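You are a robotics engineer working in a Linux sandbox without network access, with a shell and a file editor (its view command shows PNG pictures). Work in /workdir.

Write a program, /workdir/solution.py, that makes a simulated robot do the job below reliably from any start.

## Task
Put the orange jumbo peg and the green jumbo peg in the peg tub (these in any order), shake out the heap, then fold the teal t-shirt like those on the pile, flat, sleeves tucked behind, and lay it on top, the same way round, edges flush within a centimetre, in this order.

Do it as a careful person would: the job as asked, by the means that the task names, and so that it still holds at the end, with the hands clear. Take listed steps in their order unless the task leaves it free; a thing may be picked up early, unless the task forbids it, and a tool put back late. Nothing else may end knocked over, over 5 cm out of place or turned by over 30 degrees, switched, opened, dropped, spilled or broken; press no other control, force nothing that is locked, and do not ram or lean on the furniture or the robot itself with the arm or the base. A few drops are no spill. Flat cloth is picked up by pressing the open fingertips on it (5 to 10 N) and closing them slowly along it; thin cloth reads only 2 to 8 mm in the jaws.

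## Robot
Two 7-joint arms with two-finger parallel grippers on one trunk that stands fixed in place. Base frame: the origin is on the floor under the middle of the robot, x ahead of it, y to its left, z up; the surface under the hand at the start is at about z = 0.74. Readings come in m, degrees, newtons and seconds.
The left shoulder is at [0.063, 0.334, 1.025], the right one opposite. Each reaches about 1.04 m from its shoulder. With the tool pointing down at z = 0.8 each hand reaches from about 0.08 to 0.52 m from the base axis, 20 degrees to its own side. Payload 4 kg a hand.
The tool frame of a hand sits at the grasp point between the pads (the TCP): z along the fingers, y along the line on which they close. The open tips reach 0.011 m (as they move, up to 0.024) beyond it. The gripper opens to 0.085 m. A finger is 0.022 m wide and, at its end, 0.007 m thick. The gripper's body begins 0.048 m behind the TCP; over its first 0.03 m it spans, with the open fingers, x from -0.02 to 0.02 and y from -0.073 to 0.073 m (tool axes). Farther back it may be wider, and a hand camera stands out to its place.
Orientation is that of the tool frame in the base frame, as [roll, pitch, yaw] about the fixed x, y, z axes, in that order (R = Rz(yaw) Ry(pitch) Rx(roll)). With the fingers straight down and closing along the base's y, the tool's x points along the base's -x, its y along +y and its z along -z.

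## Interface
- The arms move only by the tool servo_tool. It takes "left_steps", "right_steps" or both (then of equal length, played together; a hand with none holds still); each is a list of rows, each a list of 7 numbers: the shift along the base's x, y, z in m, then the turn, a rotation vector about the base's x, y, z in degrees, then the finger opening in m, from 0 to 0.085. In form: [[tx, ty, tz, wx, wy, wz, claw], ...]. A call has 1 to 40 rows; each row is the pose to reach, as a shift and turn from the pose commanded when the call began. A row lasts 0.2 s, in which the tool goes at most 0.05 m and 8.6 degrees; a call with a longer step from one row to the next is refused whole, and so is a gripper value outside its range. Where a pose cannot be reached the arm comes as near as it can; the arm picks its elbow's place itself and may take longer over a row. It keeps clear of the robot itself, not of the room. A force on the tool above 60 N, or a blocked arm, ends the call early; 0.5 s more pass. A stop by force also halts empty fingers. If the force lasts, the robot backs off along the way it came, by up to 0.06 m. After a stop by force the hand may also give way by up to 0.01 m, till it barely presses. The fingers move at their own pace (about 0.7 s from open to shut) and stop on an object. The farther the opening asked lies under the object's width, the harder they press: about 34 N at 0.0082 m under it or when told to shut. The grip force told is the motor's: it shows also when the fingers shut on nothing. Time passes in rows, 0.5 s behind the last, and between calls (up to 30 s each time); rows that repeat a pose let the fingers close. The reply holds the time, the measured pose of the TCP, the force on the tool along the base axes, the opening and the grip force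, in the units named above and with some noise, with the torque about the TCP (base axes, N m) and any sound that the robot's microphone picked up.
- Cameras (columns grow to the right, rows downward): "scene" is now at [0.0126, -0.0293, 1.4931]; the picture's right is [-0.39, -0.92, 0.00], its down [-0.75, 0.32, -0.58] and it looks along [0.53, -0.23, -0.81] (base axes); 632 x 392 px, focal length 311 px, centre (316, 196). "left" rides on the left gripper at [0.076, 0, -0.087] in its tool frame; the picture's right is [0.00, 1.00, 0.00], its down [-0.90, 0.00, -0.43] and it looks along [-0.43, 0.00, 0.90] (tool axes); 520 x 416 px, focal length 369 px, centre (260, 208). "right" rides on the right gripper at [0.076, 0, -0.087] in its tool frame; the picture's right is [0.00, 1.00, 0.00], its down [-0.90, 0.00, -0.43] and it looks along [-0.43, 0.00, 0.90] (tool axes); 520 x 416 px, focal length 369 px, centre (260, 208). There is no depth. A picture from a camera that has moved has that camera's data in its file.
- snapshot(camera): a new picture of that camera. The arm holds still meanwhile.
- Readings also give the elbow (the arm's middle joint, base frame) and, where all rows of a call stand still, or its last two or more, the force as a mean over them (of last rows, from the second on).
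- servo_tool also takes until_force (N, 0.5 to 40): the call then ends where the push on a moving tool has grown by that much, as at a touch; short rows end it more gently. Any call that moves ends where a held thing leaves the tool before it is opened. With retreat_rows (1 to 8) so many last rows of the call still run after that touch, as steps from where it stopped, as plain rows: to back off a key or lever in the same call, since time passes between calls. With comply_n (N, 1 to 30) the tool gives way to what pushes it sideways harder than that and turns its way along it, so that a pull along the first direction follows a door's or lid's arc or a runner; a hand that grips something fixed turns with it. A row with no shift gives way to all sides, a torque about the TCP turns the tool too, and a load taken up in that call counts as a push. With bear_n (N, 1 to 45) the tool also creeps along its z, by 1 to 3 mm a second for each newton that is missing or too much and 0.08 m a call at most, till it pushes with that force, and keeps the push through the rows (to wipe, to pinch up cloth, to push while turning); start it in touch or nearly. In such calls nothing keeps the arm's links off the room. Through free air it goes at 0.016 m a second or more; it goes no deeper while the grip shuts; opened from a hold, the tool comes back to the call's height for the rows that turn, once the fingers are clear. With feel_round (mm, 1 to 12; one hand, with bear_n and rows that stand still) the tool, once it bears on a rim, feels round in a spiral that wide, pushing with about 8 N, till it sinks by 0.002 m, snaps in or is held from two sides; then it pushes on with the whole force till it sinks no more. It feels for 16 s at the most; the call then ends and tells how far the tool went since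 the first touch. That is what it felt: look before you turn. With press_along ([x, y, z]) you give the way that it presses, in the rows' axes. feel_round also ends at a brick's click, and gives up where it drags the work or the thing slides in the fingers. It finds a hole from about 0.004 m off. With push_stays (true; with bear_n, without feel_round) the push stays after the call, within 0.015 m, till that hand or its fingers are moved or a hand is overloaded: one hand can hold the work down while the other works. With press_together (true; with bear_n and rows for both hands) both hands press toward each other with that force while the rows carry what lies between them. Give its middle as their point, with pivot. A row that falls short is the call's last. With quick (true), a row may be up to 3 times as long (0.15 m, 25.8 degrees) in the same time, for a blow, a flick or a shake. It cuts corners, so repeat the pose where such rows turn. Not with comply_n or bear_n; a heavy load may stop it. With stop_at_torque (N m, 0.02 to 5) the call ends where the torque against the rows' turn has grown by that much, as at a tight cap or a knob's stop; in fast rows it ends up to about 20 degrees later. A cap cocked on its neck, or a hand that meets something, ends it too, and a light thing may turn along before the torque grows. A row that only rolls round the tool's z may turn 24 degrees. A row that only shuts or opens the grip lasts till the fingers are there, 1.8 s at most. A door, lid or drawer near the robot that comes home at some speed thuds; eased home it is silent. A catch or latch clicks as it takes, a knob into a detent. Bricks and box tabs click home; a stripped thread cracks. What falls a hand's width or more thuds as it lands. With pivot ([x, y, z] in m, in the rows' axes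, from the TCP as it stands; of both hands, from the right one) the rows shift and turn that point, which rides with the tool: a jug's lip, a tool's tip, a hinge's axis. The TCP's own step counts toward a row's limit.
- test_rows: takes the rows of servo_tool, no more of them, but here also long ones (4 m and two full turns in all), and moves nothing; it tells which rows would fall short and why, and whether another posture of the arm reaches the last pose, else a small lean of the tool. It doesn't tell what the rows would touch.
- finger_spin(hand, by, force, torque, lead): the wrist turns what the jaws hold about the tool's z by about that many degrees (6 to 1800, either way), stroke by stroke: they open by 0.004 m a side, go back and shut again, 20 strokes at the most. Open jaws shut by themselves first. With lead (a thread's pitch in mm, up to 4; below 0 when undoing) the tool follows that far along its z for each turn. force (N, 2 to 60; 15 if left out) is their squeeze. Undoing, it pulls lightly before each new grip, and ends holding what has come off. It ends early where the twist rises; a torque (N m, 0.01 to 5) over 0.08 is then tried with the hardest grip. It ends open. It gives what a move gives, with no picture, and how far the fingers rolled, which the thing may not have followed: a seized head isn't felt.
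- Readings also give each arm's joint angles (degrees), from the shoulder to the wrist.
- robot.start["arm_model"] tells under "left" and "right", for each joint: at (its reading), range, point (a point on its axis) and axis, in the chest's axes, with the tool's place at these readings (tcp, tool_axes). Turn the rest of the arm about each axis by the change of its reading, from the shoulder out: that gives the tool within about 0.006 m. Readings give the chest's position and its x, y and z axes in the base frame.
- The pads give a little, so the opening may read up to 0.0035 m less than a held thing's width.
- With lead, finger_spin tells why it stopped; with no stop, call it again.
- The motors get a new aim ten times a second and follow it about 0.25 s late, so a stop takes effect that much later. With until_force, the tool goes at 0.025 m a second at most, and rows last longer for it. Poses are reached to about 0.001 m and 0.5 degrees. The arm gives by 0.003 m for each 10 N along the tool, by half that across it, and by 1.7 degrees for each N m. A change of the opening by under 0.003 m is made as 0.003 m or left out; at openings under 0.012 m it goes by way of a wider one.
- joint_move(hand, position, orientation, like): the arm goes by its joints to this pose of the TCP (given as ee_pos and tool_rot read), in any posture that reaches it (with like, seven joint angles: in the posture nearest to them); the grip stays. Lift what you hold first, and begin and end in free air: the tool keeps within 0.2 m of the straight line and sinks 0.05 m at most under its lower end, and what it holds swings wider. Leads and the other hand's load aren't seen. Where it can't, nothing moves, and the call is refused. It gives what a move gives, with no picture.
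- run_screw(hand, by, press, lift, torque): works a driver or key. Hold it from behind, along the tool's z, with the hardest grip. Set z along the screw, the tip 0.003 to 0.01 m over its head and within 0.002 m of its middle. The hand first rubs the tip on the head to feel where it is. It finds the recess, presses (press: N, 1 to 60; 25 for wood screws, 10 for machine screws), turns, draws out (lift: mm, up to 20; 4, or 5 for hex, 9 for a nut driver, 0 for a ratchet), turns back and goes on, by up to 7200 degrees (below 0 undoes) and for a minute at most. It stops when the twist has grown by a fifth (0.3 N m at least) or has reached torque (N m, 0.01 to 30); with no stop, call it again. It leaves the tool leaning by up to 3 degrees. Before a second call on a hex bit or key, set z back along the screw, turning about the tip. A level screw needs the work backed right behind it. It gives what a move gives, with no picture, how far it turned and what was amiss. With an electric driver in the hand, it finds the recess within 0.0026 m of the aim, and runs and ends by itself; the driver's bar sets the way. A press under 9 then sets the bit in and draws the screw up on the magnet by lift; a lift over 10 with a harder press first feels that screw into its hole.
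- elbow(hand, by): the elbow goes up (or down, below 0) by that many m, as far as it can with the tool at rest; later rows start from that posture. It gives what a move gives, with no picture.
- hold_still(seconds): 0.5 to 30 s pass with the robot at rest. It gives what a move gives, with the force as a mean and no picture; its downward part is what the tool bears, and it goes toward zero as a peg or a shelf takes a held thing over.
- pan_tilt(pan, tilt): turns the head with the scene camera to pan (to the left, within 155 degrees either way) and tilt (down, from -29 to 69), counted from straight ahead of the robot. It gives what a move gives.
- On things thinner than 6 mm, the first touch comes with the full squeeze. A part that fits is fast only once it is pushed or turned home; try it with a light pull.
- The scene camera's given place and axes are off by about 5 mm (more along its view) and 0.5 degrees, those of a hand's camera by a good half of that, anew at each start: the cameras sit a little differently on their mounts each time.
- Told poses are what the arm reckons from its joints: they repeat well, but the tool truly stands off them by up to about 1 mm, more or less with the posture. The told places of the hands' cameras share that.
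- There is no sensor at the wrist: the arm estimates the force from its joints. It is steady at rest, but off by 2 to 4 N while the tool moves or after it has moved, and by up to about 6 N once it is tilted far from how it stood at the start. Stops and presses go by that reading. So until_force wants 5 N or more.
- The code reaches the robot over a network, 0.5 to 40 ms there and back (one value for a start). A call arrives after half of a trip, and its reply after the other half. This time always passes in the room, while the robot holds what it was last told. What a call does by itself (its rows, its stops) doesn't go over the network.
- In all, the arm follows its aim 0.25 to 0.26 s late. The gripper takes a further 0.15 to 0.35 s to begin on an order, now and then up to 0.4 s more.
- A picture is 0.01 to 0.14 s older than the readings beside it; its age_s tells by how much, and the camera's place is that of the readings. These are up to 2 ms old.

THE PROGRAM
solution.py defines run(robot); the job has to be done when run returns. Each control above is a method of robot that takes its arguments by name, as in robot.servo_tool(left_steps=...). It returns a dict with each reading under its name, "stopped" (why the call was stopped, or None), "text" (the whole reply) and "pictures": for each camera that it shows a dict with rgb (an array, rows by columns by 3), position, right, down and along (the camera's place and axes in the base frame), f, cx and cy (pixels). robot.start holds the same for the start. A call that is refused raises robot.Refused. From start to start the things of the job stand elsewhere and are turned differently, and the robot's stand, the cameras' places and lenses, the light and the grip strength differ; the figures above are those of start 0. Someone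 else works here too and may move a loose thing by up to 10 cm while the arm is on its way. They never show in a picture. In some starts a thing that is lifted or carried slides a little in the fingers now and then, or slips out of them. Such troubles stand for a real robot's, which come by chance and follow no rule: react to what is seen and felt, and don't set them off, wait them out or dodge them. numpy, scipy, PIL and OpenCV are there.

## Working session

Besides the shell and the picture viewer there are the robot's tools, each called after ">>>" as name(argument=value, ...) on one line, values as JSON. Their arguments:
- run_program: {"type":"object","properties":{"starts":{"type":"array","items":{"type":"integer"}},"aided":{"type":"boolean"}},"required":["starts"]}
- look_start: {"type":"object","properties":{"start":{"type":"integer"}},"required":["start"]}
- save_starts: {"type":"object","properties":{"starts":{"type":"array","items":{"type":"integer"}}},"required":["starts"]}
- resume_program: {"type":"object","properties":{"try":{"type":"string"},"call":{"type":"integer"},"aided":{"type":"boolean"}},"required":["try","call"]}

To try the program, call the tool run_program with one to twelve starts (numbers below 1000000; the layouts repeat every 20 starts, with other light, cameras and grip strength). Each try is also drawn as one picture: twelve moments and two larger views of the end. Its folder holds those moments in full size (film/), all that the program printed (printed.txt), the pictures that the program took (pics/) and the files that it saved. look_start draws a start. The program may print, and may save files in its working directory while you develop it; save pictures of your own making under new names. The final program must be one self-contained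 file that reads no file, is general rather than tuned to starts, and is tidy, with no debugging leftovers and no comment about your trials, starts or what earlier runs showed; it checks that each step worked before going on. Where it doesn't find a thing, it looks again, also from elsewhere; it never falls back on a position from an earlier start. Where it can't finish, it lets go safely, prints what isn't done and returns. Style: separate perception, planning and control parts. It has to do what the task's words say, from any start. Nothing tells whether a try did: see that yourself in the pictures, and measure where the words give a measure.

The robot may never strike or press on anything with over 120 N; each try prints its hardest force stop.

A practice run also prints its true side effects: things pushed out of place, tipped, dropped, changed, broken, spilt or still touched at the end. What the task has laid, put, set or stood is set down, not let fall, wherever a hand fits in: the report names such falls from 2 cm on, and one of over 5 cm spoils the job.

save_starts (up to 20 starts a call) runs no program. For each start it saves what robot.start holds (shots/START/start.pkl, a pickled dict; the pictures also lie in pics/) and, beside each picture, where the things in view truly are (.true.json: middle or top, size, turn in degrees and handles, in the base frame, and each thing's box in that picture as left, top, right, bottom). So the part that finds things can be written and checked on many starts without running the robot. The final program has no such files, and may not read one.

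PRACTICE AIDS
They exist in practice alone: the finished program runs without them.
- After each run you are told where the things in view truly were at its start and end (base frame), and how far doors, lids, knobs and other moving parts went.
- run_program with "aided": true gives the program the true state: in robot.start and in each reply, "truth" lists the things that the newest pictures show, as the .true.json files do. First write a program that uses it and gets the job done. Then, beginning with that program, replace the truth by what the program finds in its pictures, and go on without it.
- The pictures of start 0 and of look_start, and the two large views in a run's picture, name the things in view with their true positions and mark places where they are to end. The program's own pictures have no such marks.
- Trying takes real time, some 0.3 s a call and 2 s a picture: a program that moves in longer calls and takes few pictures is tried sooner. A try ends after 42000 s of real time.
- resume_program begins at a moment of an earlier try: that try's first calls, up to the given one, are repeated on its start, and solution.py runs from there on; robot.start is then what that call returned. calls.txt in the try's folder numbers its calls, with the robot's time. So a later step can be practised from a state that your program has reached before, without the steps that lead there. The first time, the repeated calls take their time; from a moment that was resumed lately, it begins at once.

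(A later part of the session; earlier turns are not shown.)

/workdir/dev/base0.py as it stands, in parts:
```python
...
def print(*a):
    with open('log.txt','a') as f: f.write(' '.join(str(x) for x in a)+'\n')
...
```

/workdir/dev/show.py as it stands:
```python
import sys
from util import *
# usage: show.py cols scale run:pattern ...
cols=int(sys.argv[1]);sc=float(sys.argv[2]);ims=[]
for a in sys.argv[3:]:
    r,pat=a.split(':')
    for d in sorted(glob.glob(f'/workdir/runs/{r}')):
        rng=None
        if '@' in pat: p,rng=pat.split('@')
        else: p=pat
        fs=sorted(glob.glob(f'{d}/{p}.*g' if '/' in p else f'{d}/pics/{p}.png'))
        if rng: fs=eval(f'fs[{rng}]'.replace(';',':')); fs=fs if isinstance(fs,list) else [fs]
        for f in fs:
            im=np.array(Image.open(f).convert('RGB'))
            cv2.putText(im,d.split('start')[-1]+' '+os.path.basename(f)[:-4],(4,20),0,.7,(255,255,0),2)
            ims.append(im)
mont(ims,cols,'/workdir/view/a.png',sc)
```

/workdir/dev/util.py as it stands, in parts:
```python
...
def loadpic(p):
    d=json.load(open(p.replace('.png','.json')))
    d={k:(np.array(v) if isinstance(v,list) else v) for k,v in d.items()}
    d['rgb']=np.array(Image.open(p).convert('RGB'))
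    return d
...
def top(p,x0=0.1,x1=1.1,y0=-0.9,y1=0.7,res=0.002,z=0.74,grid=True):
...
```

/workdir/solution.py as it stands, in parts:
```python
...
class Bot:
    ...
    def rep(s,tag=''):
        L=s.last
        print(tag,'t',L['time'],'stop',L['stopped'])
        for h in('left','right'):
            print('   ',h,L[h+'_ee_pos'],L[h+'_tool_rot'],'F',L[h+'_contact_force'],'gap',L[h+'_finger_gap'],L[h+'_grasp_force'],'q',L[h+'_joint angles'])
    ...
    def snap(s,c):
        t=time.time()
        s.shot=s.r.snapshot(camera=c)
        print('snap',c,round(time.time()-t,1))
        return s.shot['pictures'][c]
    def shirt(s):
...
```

View /workdir/view/a.png

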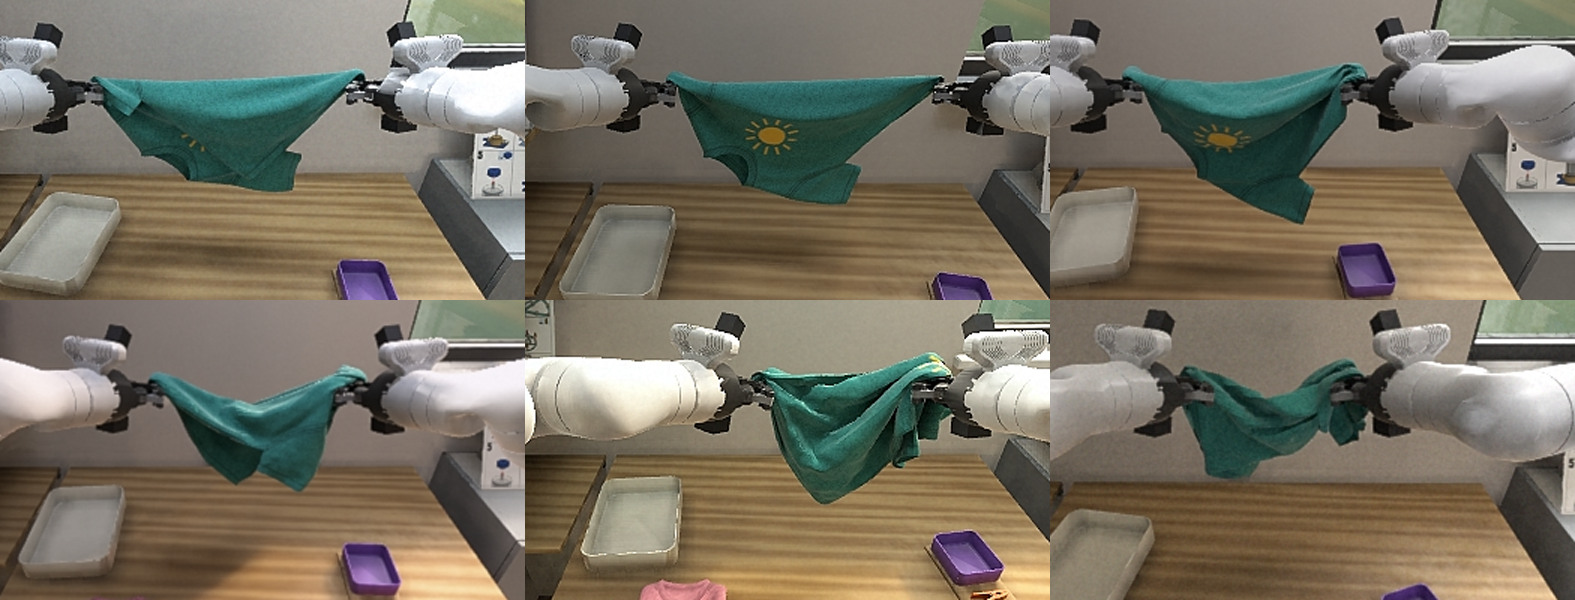

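```bash
cd /workdir; mkdir -p src
cat > src/10_geometry.py <<'E'
import cv2
import numpy as np
from scipy import ndimage, optimize
from scipy.spatial.transform import Rotation

HANDS = ("left", "right")
SIDE = {"left": 1, "right": -1}
OTHER = {"left": "right", "right": "left"}
UP = np.array([0.0, 0.0, 1.0])
OPEN = 0.085


class Trouble(Exception):
    """A step did not work out."""


# ---------------------------------------------------------------- geometry

def unit(v):
    v = np.asarray(v, float)
    return v / max(np.linalg.norm(v), 1e-12)


def heading(degrees):
    return np.array([np.cos(np.radians(degrees)), np.sin(np.radians(degrees))])


def bearing(v):
    return float(np.degrees(np.arctan2(v[1], v[0])))


def wrap(degrees, period=360.0):
    return (degrees + period / 2) % period - period / 2


def left_of(v):
    return np.array([-v[1], v[0]])


def at(xy, z):
    return np.array([xy[0], xy[1], z], float)


def turn2(degrees):
    c, s = heading(degrees)
    return np.array([[c, -s], [s, c]])


def tool(azimuth, pitch=90.0, roll=0.0):
    """Fingers pointing toward an azimuth and pitched down; at roll 0 the camera is on top and the jaws are level."""
    level = Rotation.from_matrix([[0, 0, 1], [0, -1, 0], [1, 0, 0]])
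    return (Rotation.from_euler("ZY", [azimuth, pitch], degrees=True) * level
            * Rotation.from_euler("z", roll, degrees=True))


class Kinematics:
    """One arm's joints, from the model that the robot tells at the start."""

    def __init__(self, start, hand):
        model = start["arm_model"][hand]
        axes, chest = np.array(start["chest axes"]).T, np.array(start["chest position"])
        self.side = SIDE[hand]
        self.zero = np.radians(model["at"])
        self.limits = np.radians(model["range"])
        self.points = np.array(model["point"]) @ axes.T + chest
        self.axes = np.array([unit(axes @ a) for a in model["axis"]])
        self.cross = [np.cross(np.eye(3), a) for a in self.axes]
        self.tcp = axes @ model["tcp"] + chest
        self.tool_axes = axes @ np.array(model["tool_axes"]).T
        self.shoulder = self.points[0, :2]

    def forward(self, q):
        """Tool place, tool axes, and each joint's point and axis."""
        turn, shift, points, axes = np.eye(3), np.zeros(3), [], []
        for point, axis, k, angle in zip(self.points, self.axes, self.cross, q - self.zero):
            points.append(turn @ point + shift)
            axes.append(turn @ axis)
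            step = np.eye(3) + np.sin(angle) * k + (1 - np.cos(angle)) * k @ k
            shift = shift + turn @ (point - step @ point)
            turn = turn @ step
        return turn @ self.tcp + shift, turn @ self.tool_axes, np.array(points), np.array(axes)

    def azimuth(self, p):
        return bearing(np.asarray(p)[:2] - self.shoulder)

    def posture(self, p, rot):
        """Elbow-up joint angles for a tool pose, or None where there are none."""
        axes = rot.as_matrix()
        shoulder = at(self.shoulder, self.points[1, 2])
        wrist = np.asarray(p) - axes[:, 2] * np.linalg.norm(self.tcp - self.points[5])
        upper = np.linalg.norm(self.points[3] - self.points[1])
        fore = np.linalg.norm(self.points[5] - self.points[3])
        span = np.linalg.norm(wrist - shoulder)
        if not upper - fore < span < upper + fore:
            return None
        q = np.zeros(7)
        q[0] = -self.side * np.radians(self.azimuth(wrist))
        q[1] = (np.arccos((wrist - shoulder)[2] / span)
                - np.arccos((upper ** 2 + span ** 2 - fore ** 2) / (2 * upper * span)))
        q[3] = np.pi - np.arccos((upper ** 2 + fore ** 2 - span ** 2) / (2 * upper * fore))
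        _, straight, _, joint_axes = self.forward(q)
        rest = Rotation.from_matrix(axes @ straight.T)
        basis = np.stack([np.cross(joint_axes[5], straight[:, 2]), joint_axes[5], straight[:, 2]], 1)
        local = basis.T @ rest.as_matrix() @ basis
        q[4] = self.side * np.arctan2(local[1, 2], local[0, 2])
        q[5] = np.arccos(np.clip(local[2, 2], -1, 1))
        q[6] = self.side * np.arctan2(local[2, 1], -local[2, 0])
        return q if np.all((q > self.limits[:, 0]) & (q < self.limits[:, 1])) else None

    def ease(self, p, rot):
        """Degrees that the posture for a pose keeps from joint ends and from singular postures (below 0: none)."""
        q = self.posture(p, rot)
        if q is None:
            return -1.0
        ends = np.minimum(q - self.limits[:, 0], self.limits[:, 1] - q)
        return float(np.degrees(min(ends.min(), abs(q[1]), abs(q[5]), q[3] / 2)))


E
cd dev; cat > t.py <<'E'
import pickle
exec(open('../src/10_geometry.py').read())
np.set_printoptions(precision=3,suppress=True,linewidth=200)
st=pickle.load(open(f'../shots/0/start.pkl','rb'))
for h in HANDS:
  k=Kinematics(st,h);s=SIDE[h]
  for p,az,pitch,roll in [((.55,0,1.38),-60,25,0),((.55,0,1.38),-60,25,90),((.55,0,.88),-80,15,0),((.55,0,1.1),-80,15,0),((.55,.24,1.15),-80,30,0),((.4,0.12,.76),0,90,0),((.7,-0.12,.76),-35,70,40)]:
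    p=np.array(p)*[1,s,1];R=tool(az*s,pitch,roll*s);q=k.posture(p,R)
    if q is None: print(h,p,'none');continue
    x,Rm,P,A=k.forward(q);print(h,p,np.degrees(q).round(),np.linalg.norm(x-p).round(3),np.degrees((Rotation.from_matrix(Rm)*R.inv()).magnitude()).round(1),round(k.ease(p,R)))
E
python3 t.py
```

```text
left [0.55 0.   1.38] [ 14.   7.   0.  70. -50.  59.  55.] 0.001 0.0 7
left [0.55 0.   1.38] [ 14.   7.   0.  70. -50.  59. 145.] 0.001 0.0 7
left [0.55 0.   0.88] [   5.   56.    0.  107. -100.   71.  163.] 0.001 0.0 12
left [0.55 0.   1.1 ] [  5.  29.   0. 103. -88.  69. 130.] 0.001 0.0 29
left [0.55 0.24 1.15] [-21.  25.   0.  84. -58.  90. 112.] 0.001 0.0 25
left [0.4  0.12 0.76] [ 32.  39.   0. 116.   0.  26. -32.] 0.001 0.0 26
left [ 0.7  -0.12  0.76] [35. 68.  0. 46.  0. 45. 40.] 0.001 0.0 23
right [ 0.55 -0.    1.38] [ 14.   7.   0.  70. -50.  59.  55.] 0.001 0.0 7
right [ 0.55 -0.    1.38] [ 14.   7.   0.  70. -50.  59. 145.] 0.001 0.0 7
right [ 0.55 -0.    0.88] [   5.   56.    0.  107. -100.   71.  163.] 0.001 0.0 12
right [ 0.55 -0.    1.1 ] [  5.  29.   0. 103. -88.  69. 130.] 0.001 0.0 29
right [ 0.55 -0.24  1.15] [-21.  25.   0.  84. -58.  90. 112.] 0.001 0.0 25
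right [ 0.4  -0.12  0.76] [ 32.  39.   0. 116.  -0.  26. -32.] 0.002 0.0 26
right [0.7  0.12 0.76] [35. 68.  0. 46.  0. 45. 40.] 0.002 0.0 23
```

```bash
cd /workdir; cat > src/40_control.py <<'E'
# ---------------------------------------------------------------- control

class Pose:
    """Where a hand is to be: tool place, tool turn and finger opening."""

    def __init__(self, p, rot, gap):
        self.p, self.rot, self.gap = np.array(p, float), rot, float(gap)

    def but(self, p=None, rot=None, gap=None, shift=(0.0, 0.0, 0.0)):
        return Pose((self.p if p is None else np.asarray(p)) + shift, self.rot if rot is None else rot,
                    self.gap if gap is None else gap)

    def toward(self, other, share):
        turn = (other.rot * self.rot.inv()).as_rotvec()
        return Pose(self.p + share * (other.p - self.p), Rotation.from_rotvec(share * turn) * self.rot,
                    self.gap + share * (other.gap - self.gap))

    def angle_to(self, other):
        return float(np.degrees((other.rot * self.rot.inv()).magnitude()))

    @property
    def ahead(self):
        return self.rot.apply(UP)


class Arms:
    """Both arms, moved by absolute poses."""

    def __init__(self, robot, kinematics):
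        self.robot, self.kinematics = robot, kinematics
        self.reply = robot.start
        self.pose = {}
        for hand in HANDS:
            gap = 0.0 if self.reply[hand + "_grasp_force"] > 3 else min(OPEN, self.gap(hand))
            self.pose[hand] = self.measured(hand, gap)

    def measured(self, hand, gap):
        rot = Rotation.from_euler("xyz", self.reply[hand + "_tool_rot"], degrees=True)
        return Pose(self.reply[hand + "_ee_pos"], rot, gap)

    def gap(self, hand):
        return self.reply[hand + "_finger_gap"]

    def force(self, hand):
        return np.array(self.reply[hand + "_contact_force"])

    def joints(self, hand):
        return np.radians(self.reply[hand + "_joint angles"])

    def play(self, rows, **options):
        """Run lists of poses, one per hand. Returns why the robot stopped early, or None."""
        count = max(len(r) for r in rows.values())
        rows = {hand: r + [r[-1]] * (count - len(r)) for hand, r in rows.items()}
        for first in range(0, count, 40):
            steps = {}
            for hand, poses in rows.items():
                now = self.pose[hand]
                steps[hand + "_steps"] = [
                    [*(pose.p - now.p).tolist(), *(pose.rot * now.rot.inv()).as_rotvec(degrees=True).tolist(),
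                     float(np.clip(pose.gap, 0.0, OPEN))] for pose in poses[first:first + 40]]
            self.reply = self.robot.servo_tool(**steps, **options)
            trouble = self.reply["stopped"]
            for hand, poses in rows.items():
                aim = poses[first:first + 40][-1]
                there = self.measured(hand, aim.gap)
                miss = np.linalg.norm(there.p - aim.p)
                if "out of reach" in self.reply["text"] and (miss > 0.006 or aim.angle_to(there) > 4):
                    trouble = trouble or "out of reach"
                self.pose[hand] = there if trouble or "bear_n" in options or miss > 0.004 else aim
            if trouble:
                return trouble
        return None

    def rows(self, waypoints, step=0.045, turn=8.0, rest=0):
        """Rows through waypoints, each a dict of hand: pose; the hands reach each waypoint together."""
        rows = {hand: [] for point in waypoints for hand in point}
        now = {hand: self.pose[hand] for hand in rows}
        for point in waypoints:
            goal = {**now, **point}
            count = int(np.ceil(max(max(np.linalg.norm(goal[h].p - now[h].p) / step,
                                        goal[h].angle_to(now[h]) / turn, 1.0) for h in rows)))
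            for hand in rows:
                rows[hand] += [now[hand].toward(goal[hand], k / count) for k in range(1, count + 1)]
            now = goal
        return {hand: r + [r[-1]] * rest for hand, r in rows.items()}

    def go(self, *waypoints, step=0.045, turn=8.0, rest=0, **options):
        return self.play(self.rows(waypoints, step, turn, rest), **options)

    def set_gap(self, hands, gap, rows=1, **options):
        return self.play({hand: [self.pose[hand].toward(self.pose[hand].but(gap=gap), k / rows)
                                 for k in range(1, rows + 1)] for hand in hands}, **options)

    def swing(self, hand, pose):
        """Go by the joints, into the elbow-up posture for the pose."""
        q = self.kinematics[hand].posture(pose.p, pose.rot)
        like = {} if q is None else {"like": np.degrees(q).tolist()}
        self.reply = self.robot.joint_move(hand=hand, position=pose.p.tolist(),
                                           orientation=pose.rot.as_euler("xyz", degrees=True).tolist(), **like)
        self.pose[hand] = self.measured(hand, self.pose[hand].gap)

    def turn_head(self, pan, tilt):
        self.reply = self.robot.pan_tilt(pan=float(pan), tilt=float(tilt))


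E
cat > dev/hooks.py <<'E'

# ================= DEV ONLY =================
import time as _time, traceback as _tb
np.set_printoptions(precision=3,suppress=True,linewidth=200)
def log(*a):
    with open('log.txt','a') as f: f.write(' '.join(str(x) for x in a)+'\n')
class Spy:
    def __init__(s,r): s.r=r;s.start=r.start;s.Refused=r.Refused;s.n=0;s.t=_time.time();s.truth=r.start.get('truth')
    def shirt(s):
        for t in s.truth or []:
            if 'teal' in t['name']: return t
    def __getattr__(s,name):
        f=getattr(s.r,name)
        def g(**k):
            try: rep=f(**k)
            except s.Refused as e:
                log('REFUSED',name,str(e)[:300]);raise
            s.n+=1
            if rep.get('truth'): s.truth=rep['truth']
            if name=='snapshot':
                t=s.shirt()
                log(f'#{s.n} snap',k['camera'],*(['own',np.array(t['own_corners']).ravel(),'neck',t['neck'],'open',t['lies_open'],'top',t['top_z']] if t and rep.get('truth') else []))
            elif 'time' in rep:
                hs=[h for h in HANDS if h+'_steps' in k or k.get('hand')==h]
                o={a:b for a,b in k.items() if not a.endswith('_steps') and a not in('position','orientation','like','hand')}
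                n=len(k.get('left_steps') or k.get('right_steps') or [])
                log(f'#{s.n}',name[:5],n,o or '',f"t={rep['time']} real={_time.time()-s.t:.0f}",('STOP '+rep['stopped'][:110]) if rep['stopped'] else '',*[l[:160] for l in rep['text'].split('\n') if 'reach' in l or 'sound' in l or 'heard' in l])
                for h in hs: log('     ',h[0],np.array(rep[h+'_ee_pos']),'F',rep[h+'_contact_force'],'gap',rep[h+'_finger_gap'],rep[h+'_grasp_force'],'q',np.array(rep[h+'_joint angles']).round().astype(int))
            return rep
        return g
def dev(fn):
    def run(robot):
        try: fn(Spy(robot))
        except Exception: log(_tb.format_exc());print('EXC',_tb.format_exc()[-300:])
    return run
E
cat > dev/mk.sh <<'E'
#!/bin/bash
# mk.sh exp.py : build solution.py = src + dev hooks + experiment
cd /workdir; cat src/*.py dev/hooks.py $1 > solution.py; python3 -m py_compile solution.py
E
chmod +x dev/mk.sh
cat > dev/e1.py <<'E'
@dev
def run(robot):
    K={h:Kinematics(robot.start,h) for h in HANDS};A=Arms(robot,K)
    y={'left':0.075,'right':-0.405}
    P=lambda x,z,pitch:{h:Pose([x,y[h],z],tool(-SIDE[h]*35,pitch),0) for h in HANDS}
    A.go(P(0.52,1.12,60),P(0.40,1.02,70),step=0.04)
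    A.turn_head(-10,55);robot.snapshot(camera='scene')
    A.go(P(0.44,0.90,70),P(0.53,0.81,70),P(0.62,0.775,70),step=0.025)
    robot.snapshot(camera='scene')
    A.set_gap(HANDS,0.05)
    A.go({h:A.pose[h].but(shift=[0.02,SIDE[h]*0.04,0.06]) for h in HANDS},{h:A.pose[h].but(shift=[-0.05,SIDE[h]*0.1,0.28],gap=OPEN) for h in HANDS})
    A.swing('left',Pose([0.50,0.40,1.12],tool(0,75),OPEN))
    A.swing('right',Pose([0.50,-0.50,1.12],tool(0,75),OPEN))
    robot.snapshot(camera='scene')
    A.go({'right':Pose([0.46,-0.17,1.18],tool(0,65),OPEN)})
    robot.snapshot(camera='right')
    A.go({'left':Pose([0.36,0.2,1.05],tool(0,65),OPEN),'right':Pose([0.50,-0.50,1.12],tool(0,75),OPEN)})
    robot.snapshot(camera='left')
E
dev/mk.sh dev/e1.py; tail -3 runs/005_start19/calls.txt
```

```text
46 86.0 s snapshot
47 87.2 s servo_tool
48 87.2 s snapshot
```

>>> resume_program(try="005_start19", call=47, aided=true)

```text
start 19: the program ran to its end; ended at 124 s after 14 calls; force stops 0; side effects: none; picture: runs/006_start19/film.png
truly, at the start (base frame, m): jumbo peg middle [0.431, -0.474, 0.756], turned -95.0 degrees; peg tub top [0.531, -0.491, 0.752], turned -100.0 degrees; jumbo peg middle [0.373, -0.464, 0.756], turned -106.0 degrees; teal t-shirt middle [0.451, -0.097, 0.772], its own corners (two of the hem, then the upper outer ends) [[0.455, -0.176, 0.741], [0.446, -0.104, 0.741], [0.549, -0.048, 0.741], [0.374, -0.152, 0.741]], the middle of its top edge [0.473, -0.013, 0.745], 20% lying open; folded pink t-shirt middle [0.357, 0.179, 0.771], turned -88.0 degrees; peg tub middle [0.531, -0.491, 0.77], turned -100.0 degrees; folded yellow t-shirt middle [0.367, 0.182, 0.75], turned -89.0 degrees; small wooden board middle [0.472, -0.481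, 0.744], turned -100.0 degrees
truly, at the end (base frame, m): jumbo peg middle [0.431, -0.474, 0.756], turned -95.0 degrees; peg tub top [0.531, -0.491, 0.752], turned -100.0 degrees; jumbo peg middle [0.373, -0.464, 0.756], turned -106.0 degrees; teal t-shirt middle [0.539, -0.153, 0.749], its own corners (two of the hem, then the upper outer ends) [[0.615, -0.406, 0.744], [0.492, -0.201, 0.742], [0.637, 0.08, 0.743], [0.447, -0.256, 0.741]], the middle of its top edge [0.447, -0.02, 0.742], 60% lying open; folded pink t-shirt middle [0.357, 0.179, 0.771], turned -88.0 degrees; folded yellow t-shirt middle [0.367, 0.182, 0.75], turned -89.0 degrees; peg tub middle [0.531, -0.491, 0.77], turned -100.0 degrees; small wooden board middle [0.472, -0.481, 0.744], turned -100.0 degrees; washing tray middle [0.675, 0.316, 0.77], turned -92.0 degrees
```

```bash
cd /workdir; cat runs/006_start19/log.txt | cut -c1-200; cat runs/006_start19/calls.txt | tail -3; cd dev; python3 show.py 3 0.85 '006*:*@-5;'
```

```text
#1 servo 11  t=91.2 real=37 
      l [0.4   0.075 1.019] F [1.0, -0.1, -0.8] gap 0.0044 30.8 q [  0   7 -41 110  10  45 -11]
      r [ 0.401 -0.404  1.02 ] F [0.3, 0.5, -1.7] gap 0.0015 30.1 q [ -75    2  -48  114  161  -57 -108]
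#2 pan_t 0 {'pan': -10.0, 'tilt': 55.0} t=92.4 real=50 
#3 snap scene own [ 0.419 -0.401  0.984  0.46  -0.196  0.791  0.401  0.074  0.987  0.448 -0.257  0.741] neck [0.4, -0.024, 0.809] open 0.2 top 1.023
#4 servo 16  t=97.0 real=99 
      l [0.62  0.076 0.775] F [0.5, -1.0, -1.0] gap 0.0044 30.8 q [  7  51 -25  92  37  24 -17]
      r [ 0.619 -0.405  0.775] F [-0.4, 0.1, -1.5] gap 0.0015 30.5 q [ -18   46   -3   97  150  -27 -103]
#5 snap scene own [ 0.628 -0.398  0.741  0.492 -0.201  0.742  0.621  0.074  0.742  0.447 -0.256  0.741] neck [0.447, -0.02, 0.742] open 0.57 top 0.779
#6 servo 1  t=98.6 real=113 
      l [0.62  0.076 0.775] F [0.6, -0.9, -0.9] gap 0.0496 0.0 q [  8  51 -25  92  37  24 -17]
      r [ 0.62  -0.405  0.775] F [0.0, 0.2, -1.0] gap 0.05 0.1 q [ -18   46   -3   97  150  -28 -103]
#7 servo 8  t=101.6 real=121 
      l [0.571 0.175 1.054] F [-0.1, -0.9, -0.2] gap 0.0851 0.0 q [-20  25 -49  86  18  58   5]
      r [ 0.569 -0.505  1.055] F [-0.7, 0.2, -2.0] gap 0.0851 0.1 q [ -26   25    5   77  159  -71 -109]
#8 joint 0  t=104.5 real=123 
      l [0.501 0.4   1.12 ] F [0.2, 0.0, -0.4] gap 0.0851 0.1 q [-12   8  -1  87  -3  71  12]
#9 joint 0  t=119.0 real=131 
      r [ 0.5  -0.5   1.12] F [-0.6, -0.2, -0.9] gap 0.0851 0.1 q [-27  12  -2  82  -6  73  26]
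#10 snap scene own [ 0.615 -0.406  0.744  0.492 -0.201  0.742  0.637  0.08   0.743  0.447 -0.256  0.741] neck [0.447, -0.02, 0.742] open 0.6 top 0.773
#11 servo 8  t=121.3 real=133 
      r [ 0.461 -0.169  1.18 ] F [-0.1, 0.2, -0.6] gap 0.0851 0.0 q [  4   1 -27  86  14  71 -32]
#12 snap right own [ 0.615 -0.406  0.744  0.492 -0.201  0.742  0.637  0.08   0.743  0.447 -0.256  0.741] neck [0.447, -0.02, 0.742] open 0.6 top 0.773
#13 servo 8  t=123.7 real=135 
      l [0.36  0.2   1.049] F [0.5, -1.5, -0.1] gap 0.0851 0.0 q [  1 -12 -29 121   9  49 -34]
      r [ 0.5  -0.5   1.12] F [-0.4, 0.5, -0.9] gap 0.0851 0.1 q [-25  12   0  82  -7  73  27]
#14 snap left own [ 0.615 -0.406  0.744  0.492 -0.201  0.742  0.637  0.08   0.743  0.447 -0.256  0.741] neck [0.447, -0.02, 0.742] open 0.6 top 0.773
59 121.3 s snapshot
60 123.7 s servo_tool
61 123.8 s snapshot
```

View /workdir/view/a.png

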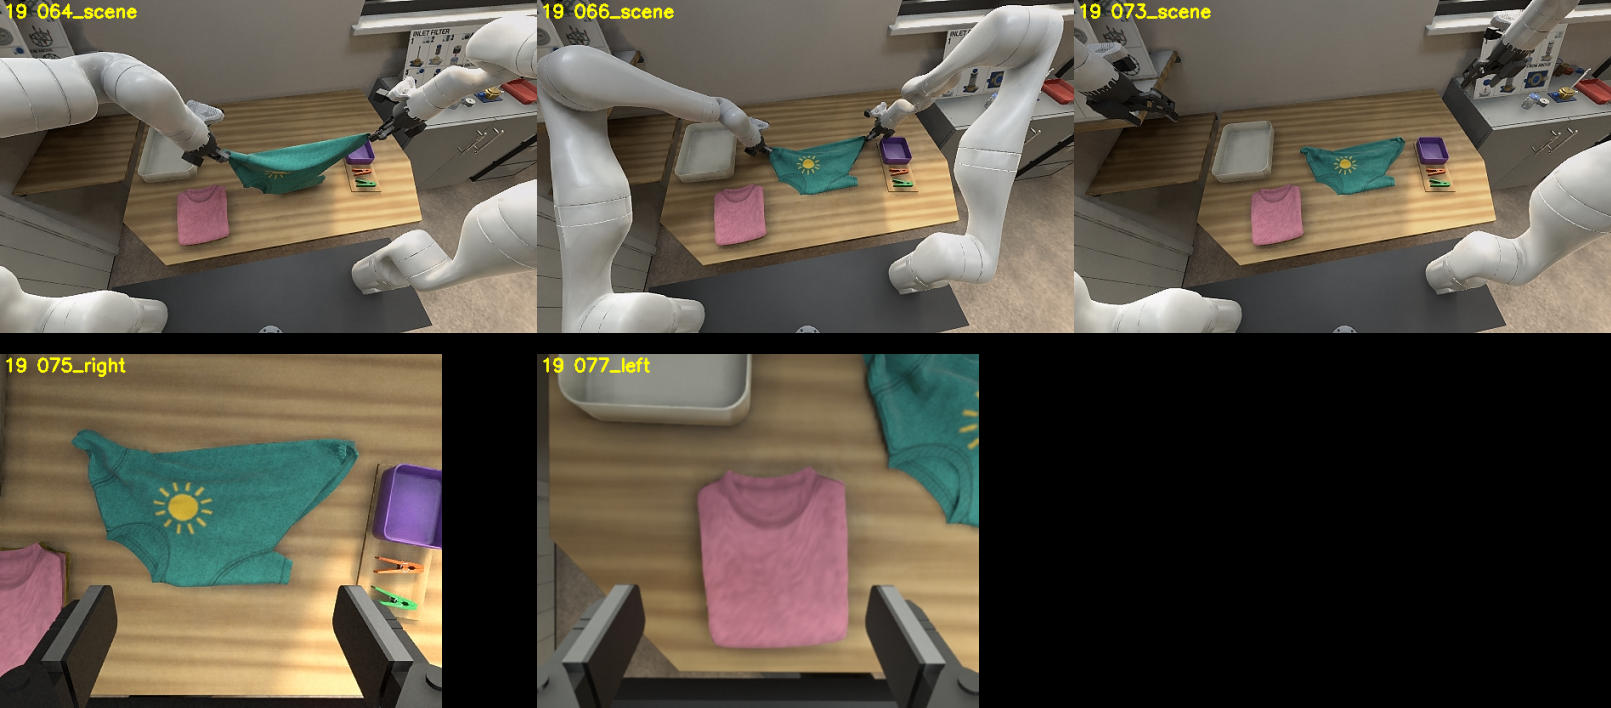

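```bash
cd /workdir/dev; python3 - <<'E'
from util import *
a=top(loadpic('../runs/006_start19/pics/075_right.png'),0.3,0.75,-0.45,0.15,0.0007,0.745)
b=top(loadpic('../runs/006_start19/pics/077_left.png'),0.2,0.55,0.03,0.33,0.0007,0.775)
Image.fromarray(np.hstack([a,np.pad(b,((0,a.shape[0]-b.shape[0]),(0,0),(0,0)))])).save('../view/a.png')
E
```

```text
(no output)
```

View /workdir/view/a.png

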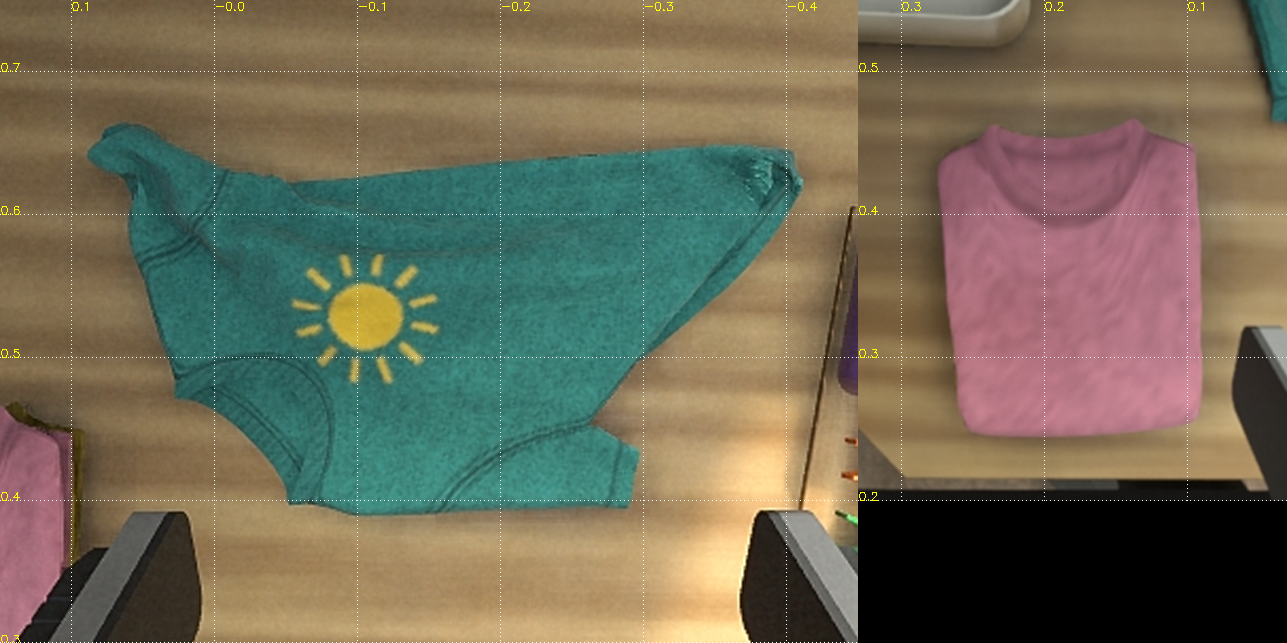

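```bash
cd /workdir; cat > src/30_planning.py <<'E'
# ---------------------------------------------------------------- planning

def tip_reach(gap):
    """How far the fingertips stand out beyond the tool point."""
    return 0.024 - 0.013 * (gap / OPEN) ** 2.3


def leaning(azimuth, lean, toward):
    """Fingers down with the camera toward an azimuth, then leant so that the tips point toward another."""
    axis = at(-left_of(heading(toward)), 0.0)
    return Rotation.from_rotvec(np.radians(lean) * axis) * tool(azimuth)


def easiest_lean(kinematics, p, azimuth, level_jaws, least=0):
    """The least lean that reaches a place with ease. With level_jaws both fingertips stay equally high."""
    outward = kinematics.azimuth(p)
    if level_jaws:
        outward = azimuth if abs(wrap(azimuth - outward)) < 90 else azimuth + 180
    best = None
    for lean in range(least, 46 if level_jaws else 81, 5):
        rot = leaning(azimuth, lean, outward)
        ease = kinematics.ease(p, rot)
        score = min(ease, 16.0) - 0.1 * lean
        if best is None or score > best[0]:
            best = (score, ease, rot)
    return best[1], best[2]


def plan_track(kinematics, places, jaws, level):
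    """Tool turns for one hand that goes through places with its jaws closing along the given bearings.

    The first bearing may be taken either way round; the others keep their difference from it.
    Returns the ease of the hardest pose and the turns.
    """
    best = None
    for flip in (90, -90):
        plans = [easiest_lean(kinematics, p, jaw + flip, flat) for p, jaw, flat in zip(places, jaws, level)]
        postures = [kinematics.posture(p, rot) for p, (_, rot) in zip(places, plans)]
        ease = min(e for e, _ in plans)
        score = min(ease, 12.0)
        if ease >= 0:
            wrist = np.degrees([q[6] for q in postures])
            score -= 0.02 * np.abs(wrist).max() + 50 * (np.abs(np.diff(wrist, prepend=wrist[0])).max() > 200)
        if best is None or score > best[0]:
            best = (score, ease, [rot for _, rot in plans])
    return best[1], best[2]


E
cat > dev/common.py <<'E'
TZ=0.74
def tracks(A,pts,jaws,level,gap=0):
    out={}
    for h in pts:
        e,rots=plan_track(A.kinematics[h],pts[h],jaws[h],level)
        log('ease',h,round(e),[int(round(np.degrees(np.arccos(-r.apply(UP)[2])))) for r in rots])
        out[h]=[Pose(p,r,gap) for p,r in zip(pts[h],rots)]
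    return [{h:out[h][i] for h in out} for i in range(len(level))]
def seat(pose,gap,z,clear):
    a=pose.ahead;x=pose.rot.apply([1,0,0])
    tip=at(pose.p,z+0.011*abs(x[2])+clear)
    return Pose(tip-a*tip_reach(gap),pose.rot,gap)
def pinch(A,poses,gap=0.05,z=TZ,force=7,n=8,swing=True):
    hover={h:seat(p,gap,z,0.10) for h,p in poses.items()}
    if swing:
        for h in poses: A.swing(h,hover[h])
    A.go(hover,{h:seat(p,gap,z,0.03) for h,p in poses.items()},{h:seat(p,gap,z,0.012) for h,p in poses.items()},{h:seat(p,gap,z,0.004) for h,p in poses.items()})
    A.play({h:[A.pose[h]]*3+[A.pose[h].but(gap=gap*(1-k/n)) for k in range(1,n+1)]+[A.pose[h].but(gap=0)]*2 for h in poses},bear_n=force)
def shake(A,hs,n=2,a=0.10):
    A.play({h:[A.pose[h].but(shift=[0,0,-a]),A.pose[h]]*n+[A.pose[h]]*2 for h in hs},quick=True)
def park(A):
    A.swing('left',Pose([0.50,0.40,1.05],tool(0,75),OPEN))
    A.swing('right',Pose([0.50,-0.50,1.05],tool(0,75),OPEN))
def overview(A,robot,c,h='right'):
    A.go({h:Pose([c[0]-0.08,c[1],1.20],tool(0,65),OPEN)})
    robot.snapshot(camera=h)
    A.go({h:Pose([0.50,-0.50 if h=='right' else 0.4,1.05],tool(0,75),OPEN)})
E
cat dev/common.py > dev/e.py; cat >> dev/e.py <<'E'
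@dev
def run(robot):
    K={h:Kinematics(robot.start,h) for h in HANDS};A=Arms(robot,K)
    S={'left':np.array([0.56,0.038]),'right':np.array([0.403,-0.15])}
    J={'left':105,'right':180}
    phi0=bearing(S['left']-S['right']);d=0.135
    def pair(c,phi,z,d=d): return {h:at(np.array(c)+SIDE[h]*d*heading(phi),z) for h in HANDS}
    W=[{h:at(S[h],0.765) for h in HANDS},{h:at(S[h],0.86) for h in HANDS},pair((0.5,-0.15),35,1.10),pair((0.5,-0.32),0,1.17),pair((0.5,-0.36),0,1.10),pair((0.5,-0.30),0,1.07),pair((0.5,-0.14),0,0.92),pair((0.5,0.02),0,0.78)]
    phis=[None,None,35,0,0,0,0,0]
    T=tracks(A,{h:[w[h] for w in W] for h in HANDS},{h:[J[h] if p is None else J[h]+wrap(p+90-J[h],180) for p in phis] for h in HANDS},[1]+[0]*7)
    pinch(A,T[0])
    robot.snapshot(camera='left');robot.snapshot(camera='right')
    A.go(T[1]);robot.snapshot(camera='left');robot.snapshot(camera='right');robot.snapshot(camera='scene')
    A.go(T[2],T[3]);robot.snapshot(camera='scene')
    shake(A,HANDS,a=0.06);robot.snapshot(camera='scene')
    A.go(*T[4:],step=0.03);robot.snapshot(camera='scene')
    A.set_gap(HANDS,0.04)
    A.go({h:A.pose[h].but(shift=[0,0.02,0.05]) for h in HANDS},{h:A.pose[h].but(shift=[0,0.02,0.15]) for h in HANDS})
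    park(A);robot.snapshot(camera='scene');overview(A,robot,(0.5,-0.17))
E
dev/mk.sh dev/e.py
```

```text
(no output)
```

>>> resume_program(try="006_start19", call=60, aided=true)

```text
start 19: the program ran to its end; ended at 121 s after 0 calls; force stops 0; side effects: none; picture: runs/007_start19/film.png
truly, at the start (base frame, m): jumbo peg middle [0.431, -0.474, 0.756], turned -95.0 degrees; peg tub top [0.531, -0.491, 0.752], turned -100.0 degrees; jumbo peg middle [0.373, -0.464, 0.756], turned -106.0 degrees; teal t-shirt middle [0.451, -0.097, 0.772], its own corners (two of the hem, then the upper outer ends) [[0.455, -0.176, 0.741], [0.446, -0.104, 0.741], [0.549, -0.048, 0.741], [0.374, -0.152, 0.741]], the middle of its top edge [0.473, -0.013, 0.745], 20% lying open; folded pink t-shirt middle [0.357, 0.179, 0.771], turned -88.0 degrees; peg tub middle [0.531, -0.491, 0.77], turned -100.0 degrees; folded yellow t-shirt middle [0.367, 0.182, 0.75], turned -89.0 degrees; small wooden board middle [0.472, -0.481, 0.744], turned -100.0 degrees
truly, at the end (base frame, m): jumbo peg middle [0.431, -0.474, 0.756], turned -95.0 degrees; peg tub top [0.531, -0.491, 0.752], turned -100.0 degrees; jumbo peg middle [0.373, -0.464, 0.756], turned -106.0 degrees; teal t-shirt middle [0.539, -0.153, 0.749], its own corners (two of the hem, then the upper outer ends) [[0.615, -0.406, 0.744], [0.492, -0.201, 0.742], [0.637, 0.08, 0.743], [0.447, -0.256, 0.741]], the middle of its top edge [0.447, -0.02, 0.742], 60% lying open; folded pink t-shirt middle [0.357, 0.179, 0.771], turned -88.0 degrees; folded yellow t-shirt middle [0.367, 0.182, 0.75], turned -89.0 degrees; peg tub middle [0.531, -0.491, 0.77], turned -100.0 degrees; small wooden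 board middle [0.472, -0.481, 0.744], turned -100.0 degrees; washing tray middle [0.675, 0.316, 0.77], turned -92.0 degrees
solution.py:312: RuntimeWarning: invalid value encountered in arccos
  log('ease',h,round(e),[int(round(np.degrees(np.arccos(-r.apply(UP)[2])))) for r in rots])
EXC  p in phis] for h in HANDS},[1]+[0]*7)
  File "solution.py", line 312, in tracks
    log('ease',h,round(e),[int(round(np.degrees(np.arccos(-r.apply(UP)[2])))) for r in rots])
                               ~~~~~^^^^^^^^^^^^^^^^^^^^^^^^^^^^^^^^^^^^^^^^
ValueError: cannot convert float NaN to integer
```

```bash
cd /workdir; cat runs/007_start19/log.txt | cut -c1-200; cd dev; python3 show.py 4 0.65 '007*:*@-10;'
```

```text
ease left 16 [0, 0, 15, 55, 55, 45, 15, 0]
Traceback (most recent call last):
  File "solution.py", line 304, in run
    try: fn(Spy(robot))
         ~~^^^^^^^^^^^^
  File "solution.py", line 343, in run
    T=tracks(A,{h:[w[h] for w in W] for h in HANDS},{h:[J[h] if p is None else J[h]+wrap(p+90-J[h],180) for p in phis] for h in HANDS},[1]+[0]*7)
  File "solution.py", line 312, in tracks
    log('ease',h,round(e),[int(round(np.degrees(np.arccos(-r.apply(UP)[2])))) for r in rots])
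                               ~~~~~^^^^^^^^^^^^^^^^^^^^^^^^^^^^^^^^^^^^^^^^
ValueError: cannot convert float NaN to integer
Traceback (most recent call last):
  File "/workdir/dev/show.py", line 17, in <module>
    mont(ims,cols,'/workdir/view/a.png',sc)
    ~~~~^^^^^^^^^^^^^^^^^^^^^^^^^^^^^^^^^^^
  File "/workdir/dev/util.py", line 27, in mont
    h=max(i.shape[0] for i in ims);w=max(i.shape[1] for i in ims)
ValueError: max() iterable argument is empty
```

View /workdir/view/a.png

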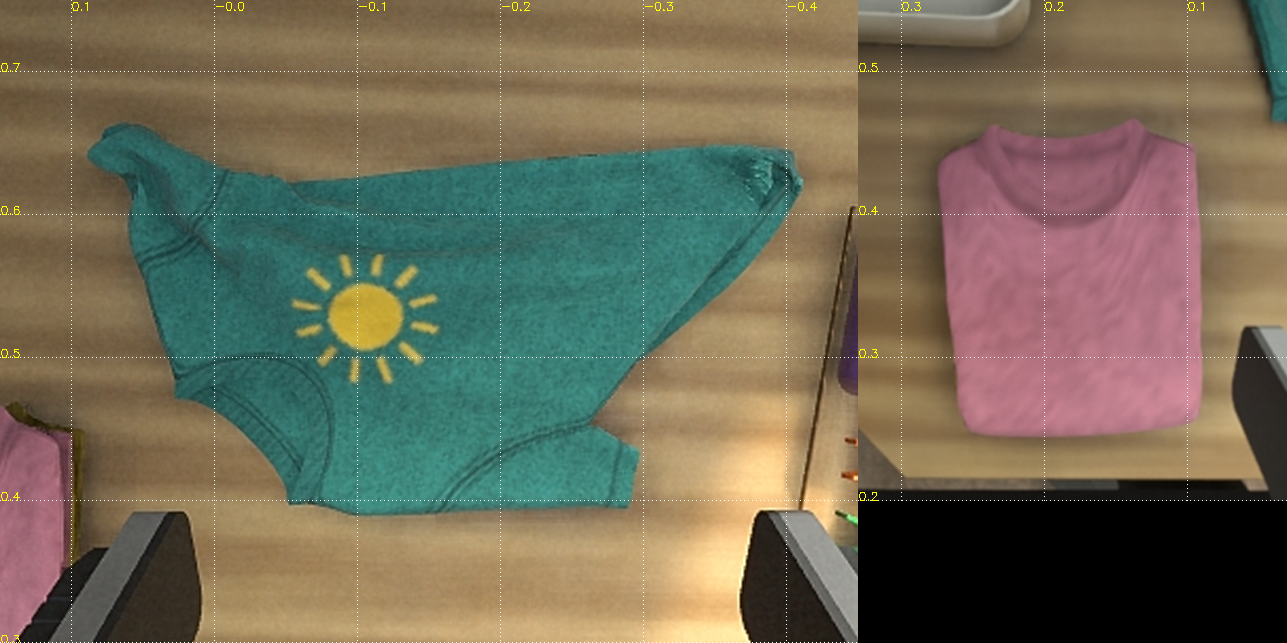

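```bash
cd /workdir; sed -i 's/np.arccos(-r.apply(UP)\[2\])/np.arccos(min(1,-r.apply(UP)[2]))/' dev/common.py dev/e.py
cat > dev/mock.py <<'E'
"""mock.py [start] : dry-run solution.py on a kinematic robot (no cloth)"""
import sys,pickle,runpy,os,numpy as np,copy
os.chdir('/tmp');
if os.path.exists('log.txt'):os.remove('log.txt')
G=runpy.run_path('/workdir/solution.py');R=G['Rotation']
def segd(a,b,c,d):
    t=np.linspace(0,1,12)[:,None];return np.linalg.norm((a+t*(b-a))[:,None]-(c+t*(d-c))[None],axis=2).min()
class Mock:
    class Refused(Exception):pass
    def __init__(s,n):
        s.start=pickle.load(open(f'/workdir/shots/{n}/start.pkl','rb'));s.s=copy.deepcopy(s.start)
        s.K={h:G['Kinematics'](s.start,h) for h in G['HANDS']};s.P={h:(np.array(s.s[h+'_ee_pos']),G['tool'](0,90)) for h in s.K};s.s['text']=''
        for h in s.K:s.s[h+'_tool_rot']=s.P[h][1].as_euler('xyz',degrees=True).tolist()
    def put(s,h,p,r,g=None):
        s.P[h]=(p,r);s.s[h+'_ee_pos']=p.tolist();s.s[h+'_tool_rot']=r.as_euler('xyz',degrees=True).tolist()
        if g is not None:s.s[h+'_finger_gap']=max(g,0.003)
        q=s.K[h].posture(p,r)
        if q is not None:s.s[h+'_joint angles']=np.degrees(q).tolist()
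        return s.K[h].ease(p,r)
    def clear(s):
        C={}
        for h in s.K:
            x,_,P,_=s.K[h].forward(np.radians(s.s[h+'_joint angles']));C[h]=[P[1],P[3],P[5],x]
        return min(segd(C['left'][i],C['left'][i+1],C['right'][j],C['right'][j+1]) for i in range(3) for j in range(3))
    def servo_tool(s,**k):
        hs=[h for h in s.K if h+'_steps' in k];P0=dict(s.P);n=len(k[hs[0]+'_steps']);e=99;c=9;m=3 if k.get('quick') else 1
        assert n<=40
        for i in range(n):
            for h in hs:
                row=k[h+'_steps'][i];p=P0[h][0]+row[:3];r=R.from_rotvec(row[3:6],degrees=True)*P0[h][1]
                assert np.linalg.norm(p-s.P[h][0])<=0.05*m and np.degrees((r*s.P[h][1].inv()).magnitude())<=8.6*m and 0<=row[6]<=0.085,(h,i,row)
                e=min(e,s.put(h,p,r,row[6]))
            c=min(c,s.clear())
        s.s['time']=round(s.s['time']+0.2*n+.5,1)
        if e<6 or c<0.17:print('t',s.s['time'],'rows',n,'ease',round(e),'clear',round(c,3),{h:np.round(s.P[h][0],3) for h in hs})
        return dict(s.s)
    def joint_move(s,hand,position,orientation,like=None):
        e=s.put(hand,np.array(position),R.from_euler('xyz',orientation,degrees=True));c=s.clear()
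        if e<6 or c<0.17:print('jm',hand,position,'ease',round(e),'clear',round(c,3))
        return dict(s.s)
    def pan_tilt(s,**k):return dict(s.s)
    def hold_still(s,**k):return dict(s.s)
    def snapshot(s,camera):return {'pictures':{camera:s.start['pictures'][camera]}}
m=Mock(int(sys.argv[1]) if len(sys.argv)>1 else 19);G['run'](m);print('mock done',m.s['time'])
E
dev/mk.sh dev/e.py; python3 dev/mock.py; grep ease /tmp/log.txt
```

```text
t 9.2 rows 15 ease 2 clear 0.225 {'left': array([ 0.635, -0.32 ,  1.17 ]), 'right': array([ 0.365, -0.32 ,  1.17 ])}
t 15.8 rows 22 ease 2 clear 0.165 {'left': array([0.635, 0.02 , 0.78 ]), 'right': array([0.365, 0.02 , 0.78 ])}
t 16.5 rows 1 ease 27 clear 0.167 {'left': array([0.635, 0.02 , 0.78 ]), 'right': array([0.365, 0.02 , 0.78 ])}
t 18.0 rows 5 ease 23 clear 0.13 {'left': array([0.635, 0.04 , 0.93 ]), 'right': array([0.365, 0.04 , 0.93 ])}
t 20.3 rows 9 ease 1 clear 0.541 {'right': array([ 0.42, -0.17,  1.2 ])}
t 22.6 rows 9 ease 1 clear 0.578 {'right': array([ 0.5 , -0.5 ,  1.05])}
mock done 22.6
ease left 16 [0, 0, 15, 55, 55, 45, 15, 0]
ease right 16 [0, 0, 30, 20, 25, 25, 0, 0]
```

>>> resume_program(try="006_start19", call=60, aided=true)

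```text
start 19: the program ran to its end; ended at 171 s after 24 calls; force stops 0; side effects: none; picture: runs/008_start19/film.png
truly, at the start (base frame, m): jumbo peg middle [0.431, -0.474, 0.756], turned -95.0 degrees; peg tub top [0.531, -0.491, 0.752], turned -100.0 degrees; jumbo peg middle [0.373, -0.464, 0.756], turned -106.0 degrees; teal t-shirt middle [0.451, -0.097, 0.772], its own corners (two of the hem, then the upper outer ends) [[0.455, -0.176, 0.741], [0.446, -0.104, 0.741], [0.549, -0.048, 0.741], [0.374, -0.152, 0.741]], the middle of its top edge [0.473, -0.013, 0.745], 20% lying open; folded pink t-shirt middle [0.357, 0.179, 0.771], turned -88.0 degrees; peg tub middle [0.531, -0.491, 0.77], turned -100.0 degrees; folded yellow t-shirt middle [0.367, 0.182, 0.75], turned -89.0 degrees; small wooden board middle [0.472, -0.481, 0.744], turned -100.0 degrees
truly, at the end (base frame, m): jumbo peg middle [0.431, -0.474, 0.756], turned -95.0 degrees; peg tub top [0.531, -0.491, 0.752], turned -100.0 degrees; jumbo peg middle [0.373, -0.464, 0.756], turned -106.0 degrees; teal t-shirt middle [0.487, -0.111, 0.746], its own corners (two of the hem, then the upper outer ends) [[0.334, -0.329, 0.752], [0.632, -0.322, 0.742], [0.698, -0.037, 0.741], [0.326, -0.046, 0.742]], the middle of its top edge [0.5, 0.082, 0.742], 88% lying open; peg tub middle [0.531, -0.491, 0.77], turned -100.0 degrees; small wooden board middle [0.472, -0.481, 0.744], turned -100.0 degrees; washing tray middle [0.675, 0.316, 0.77], turned -92.0 degrees; folded pink t-shirt middle [0.357, 0.179, 0.771], turned -88.0 degrees; leaflet middle [0.694, 0.732, 1.193], turned -90.0 degrees; folded yellow t-shirt middle [0.367, 0.182, 0.75], turned -89.0 degrees
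```

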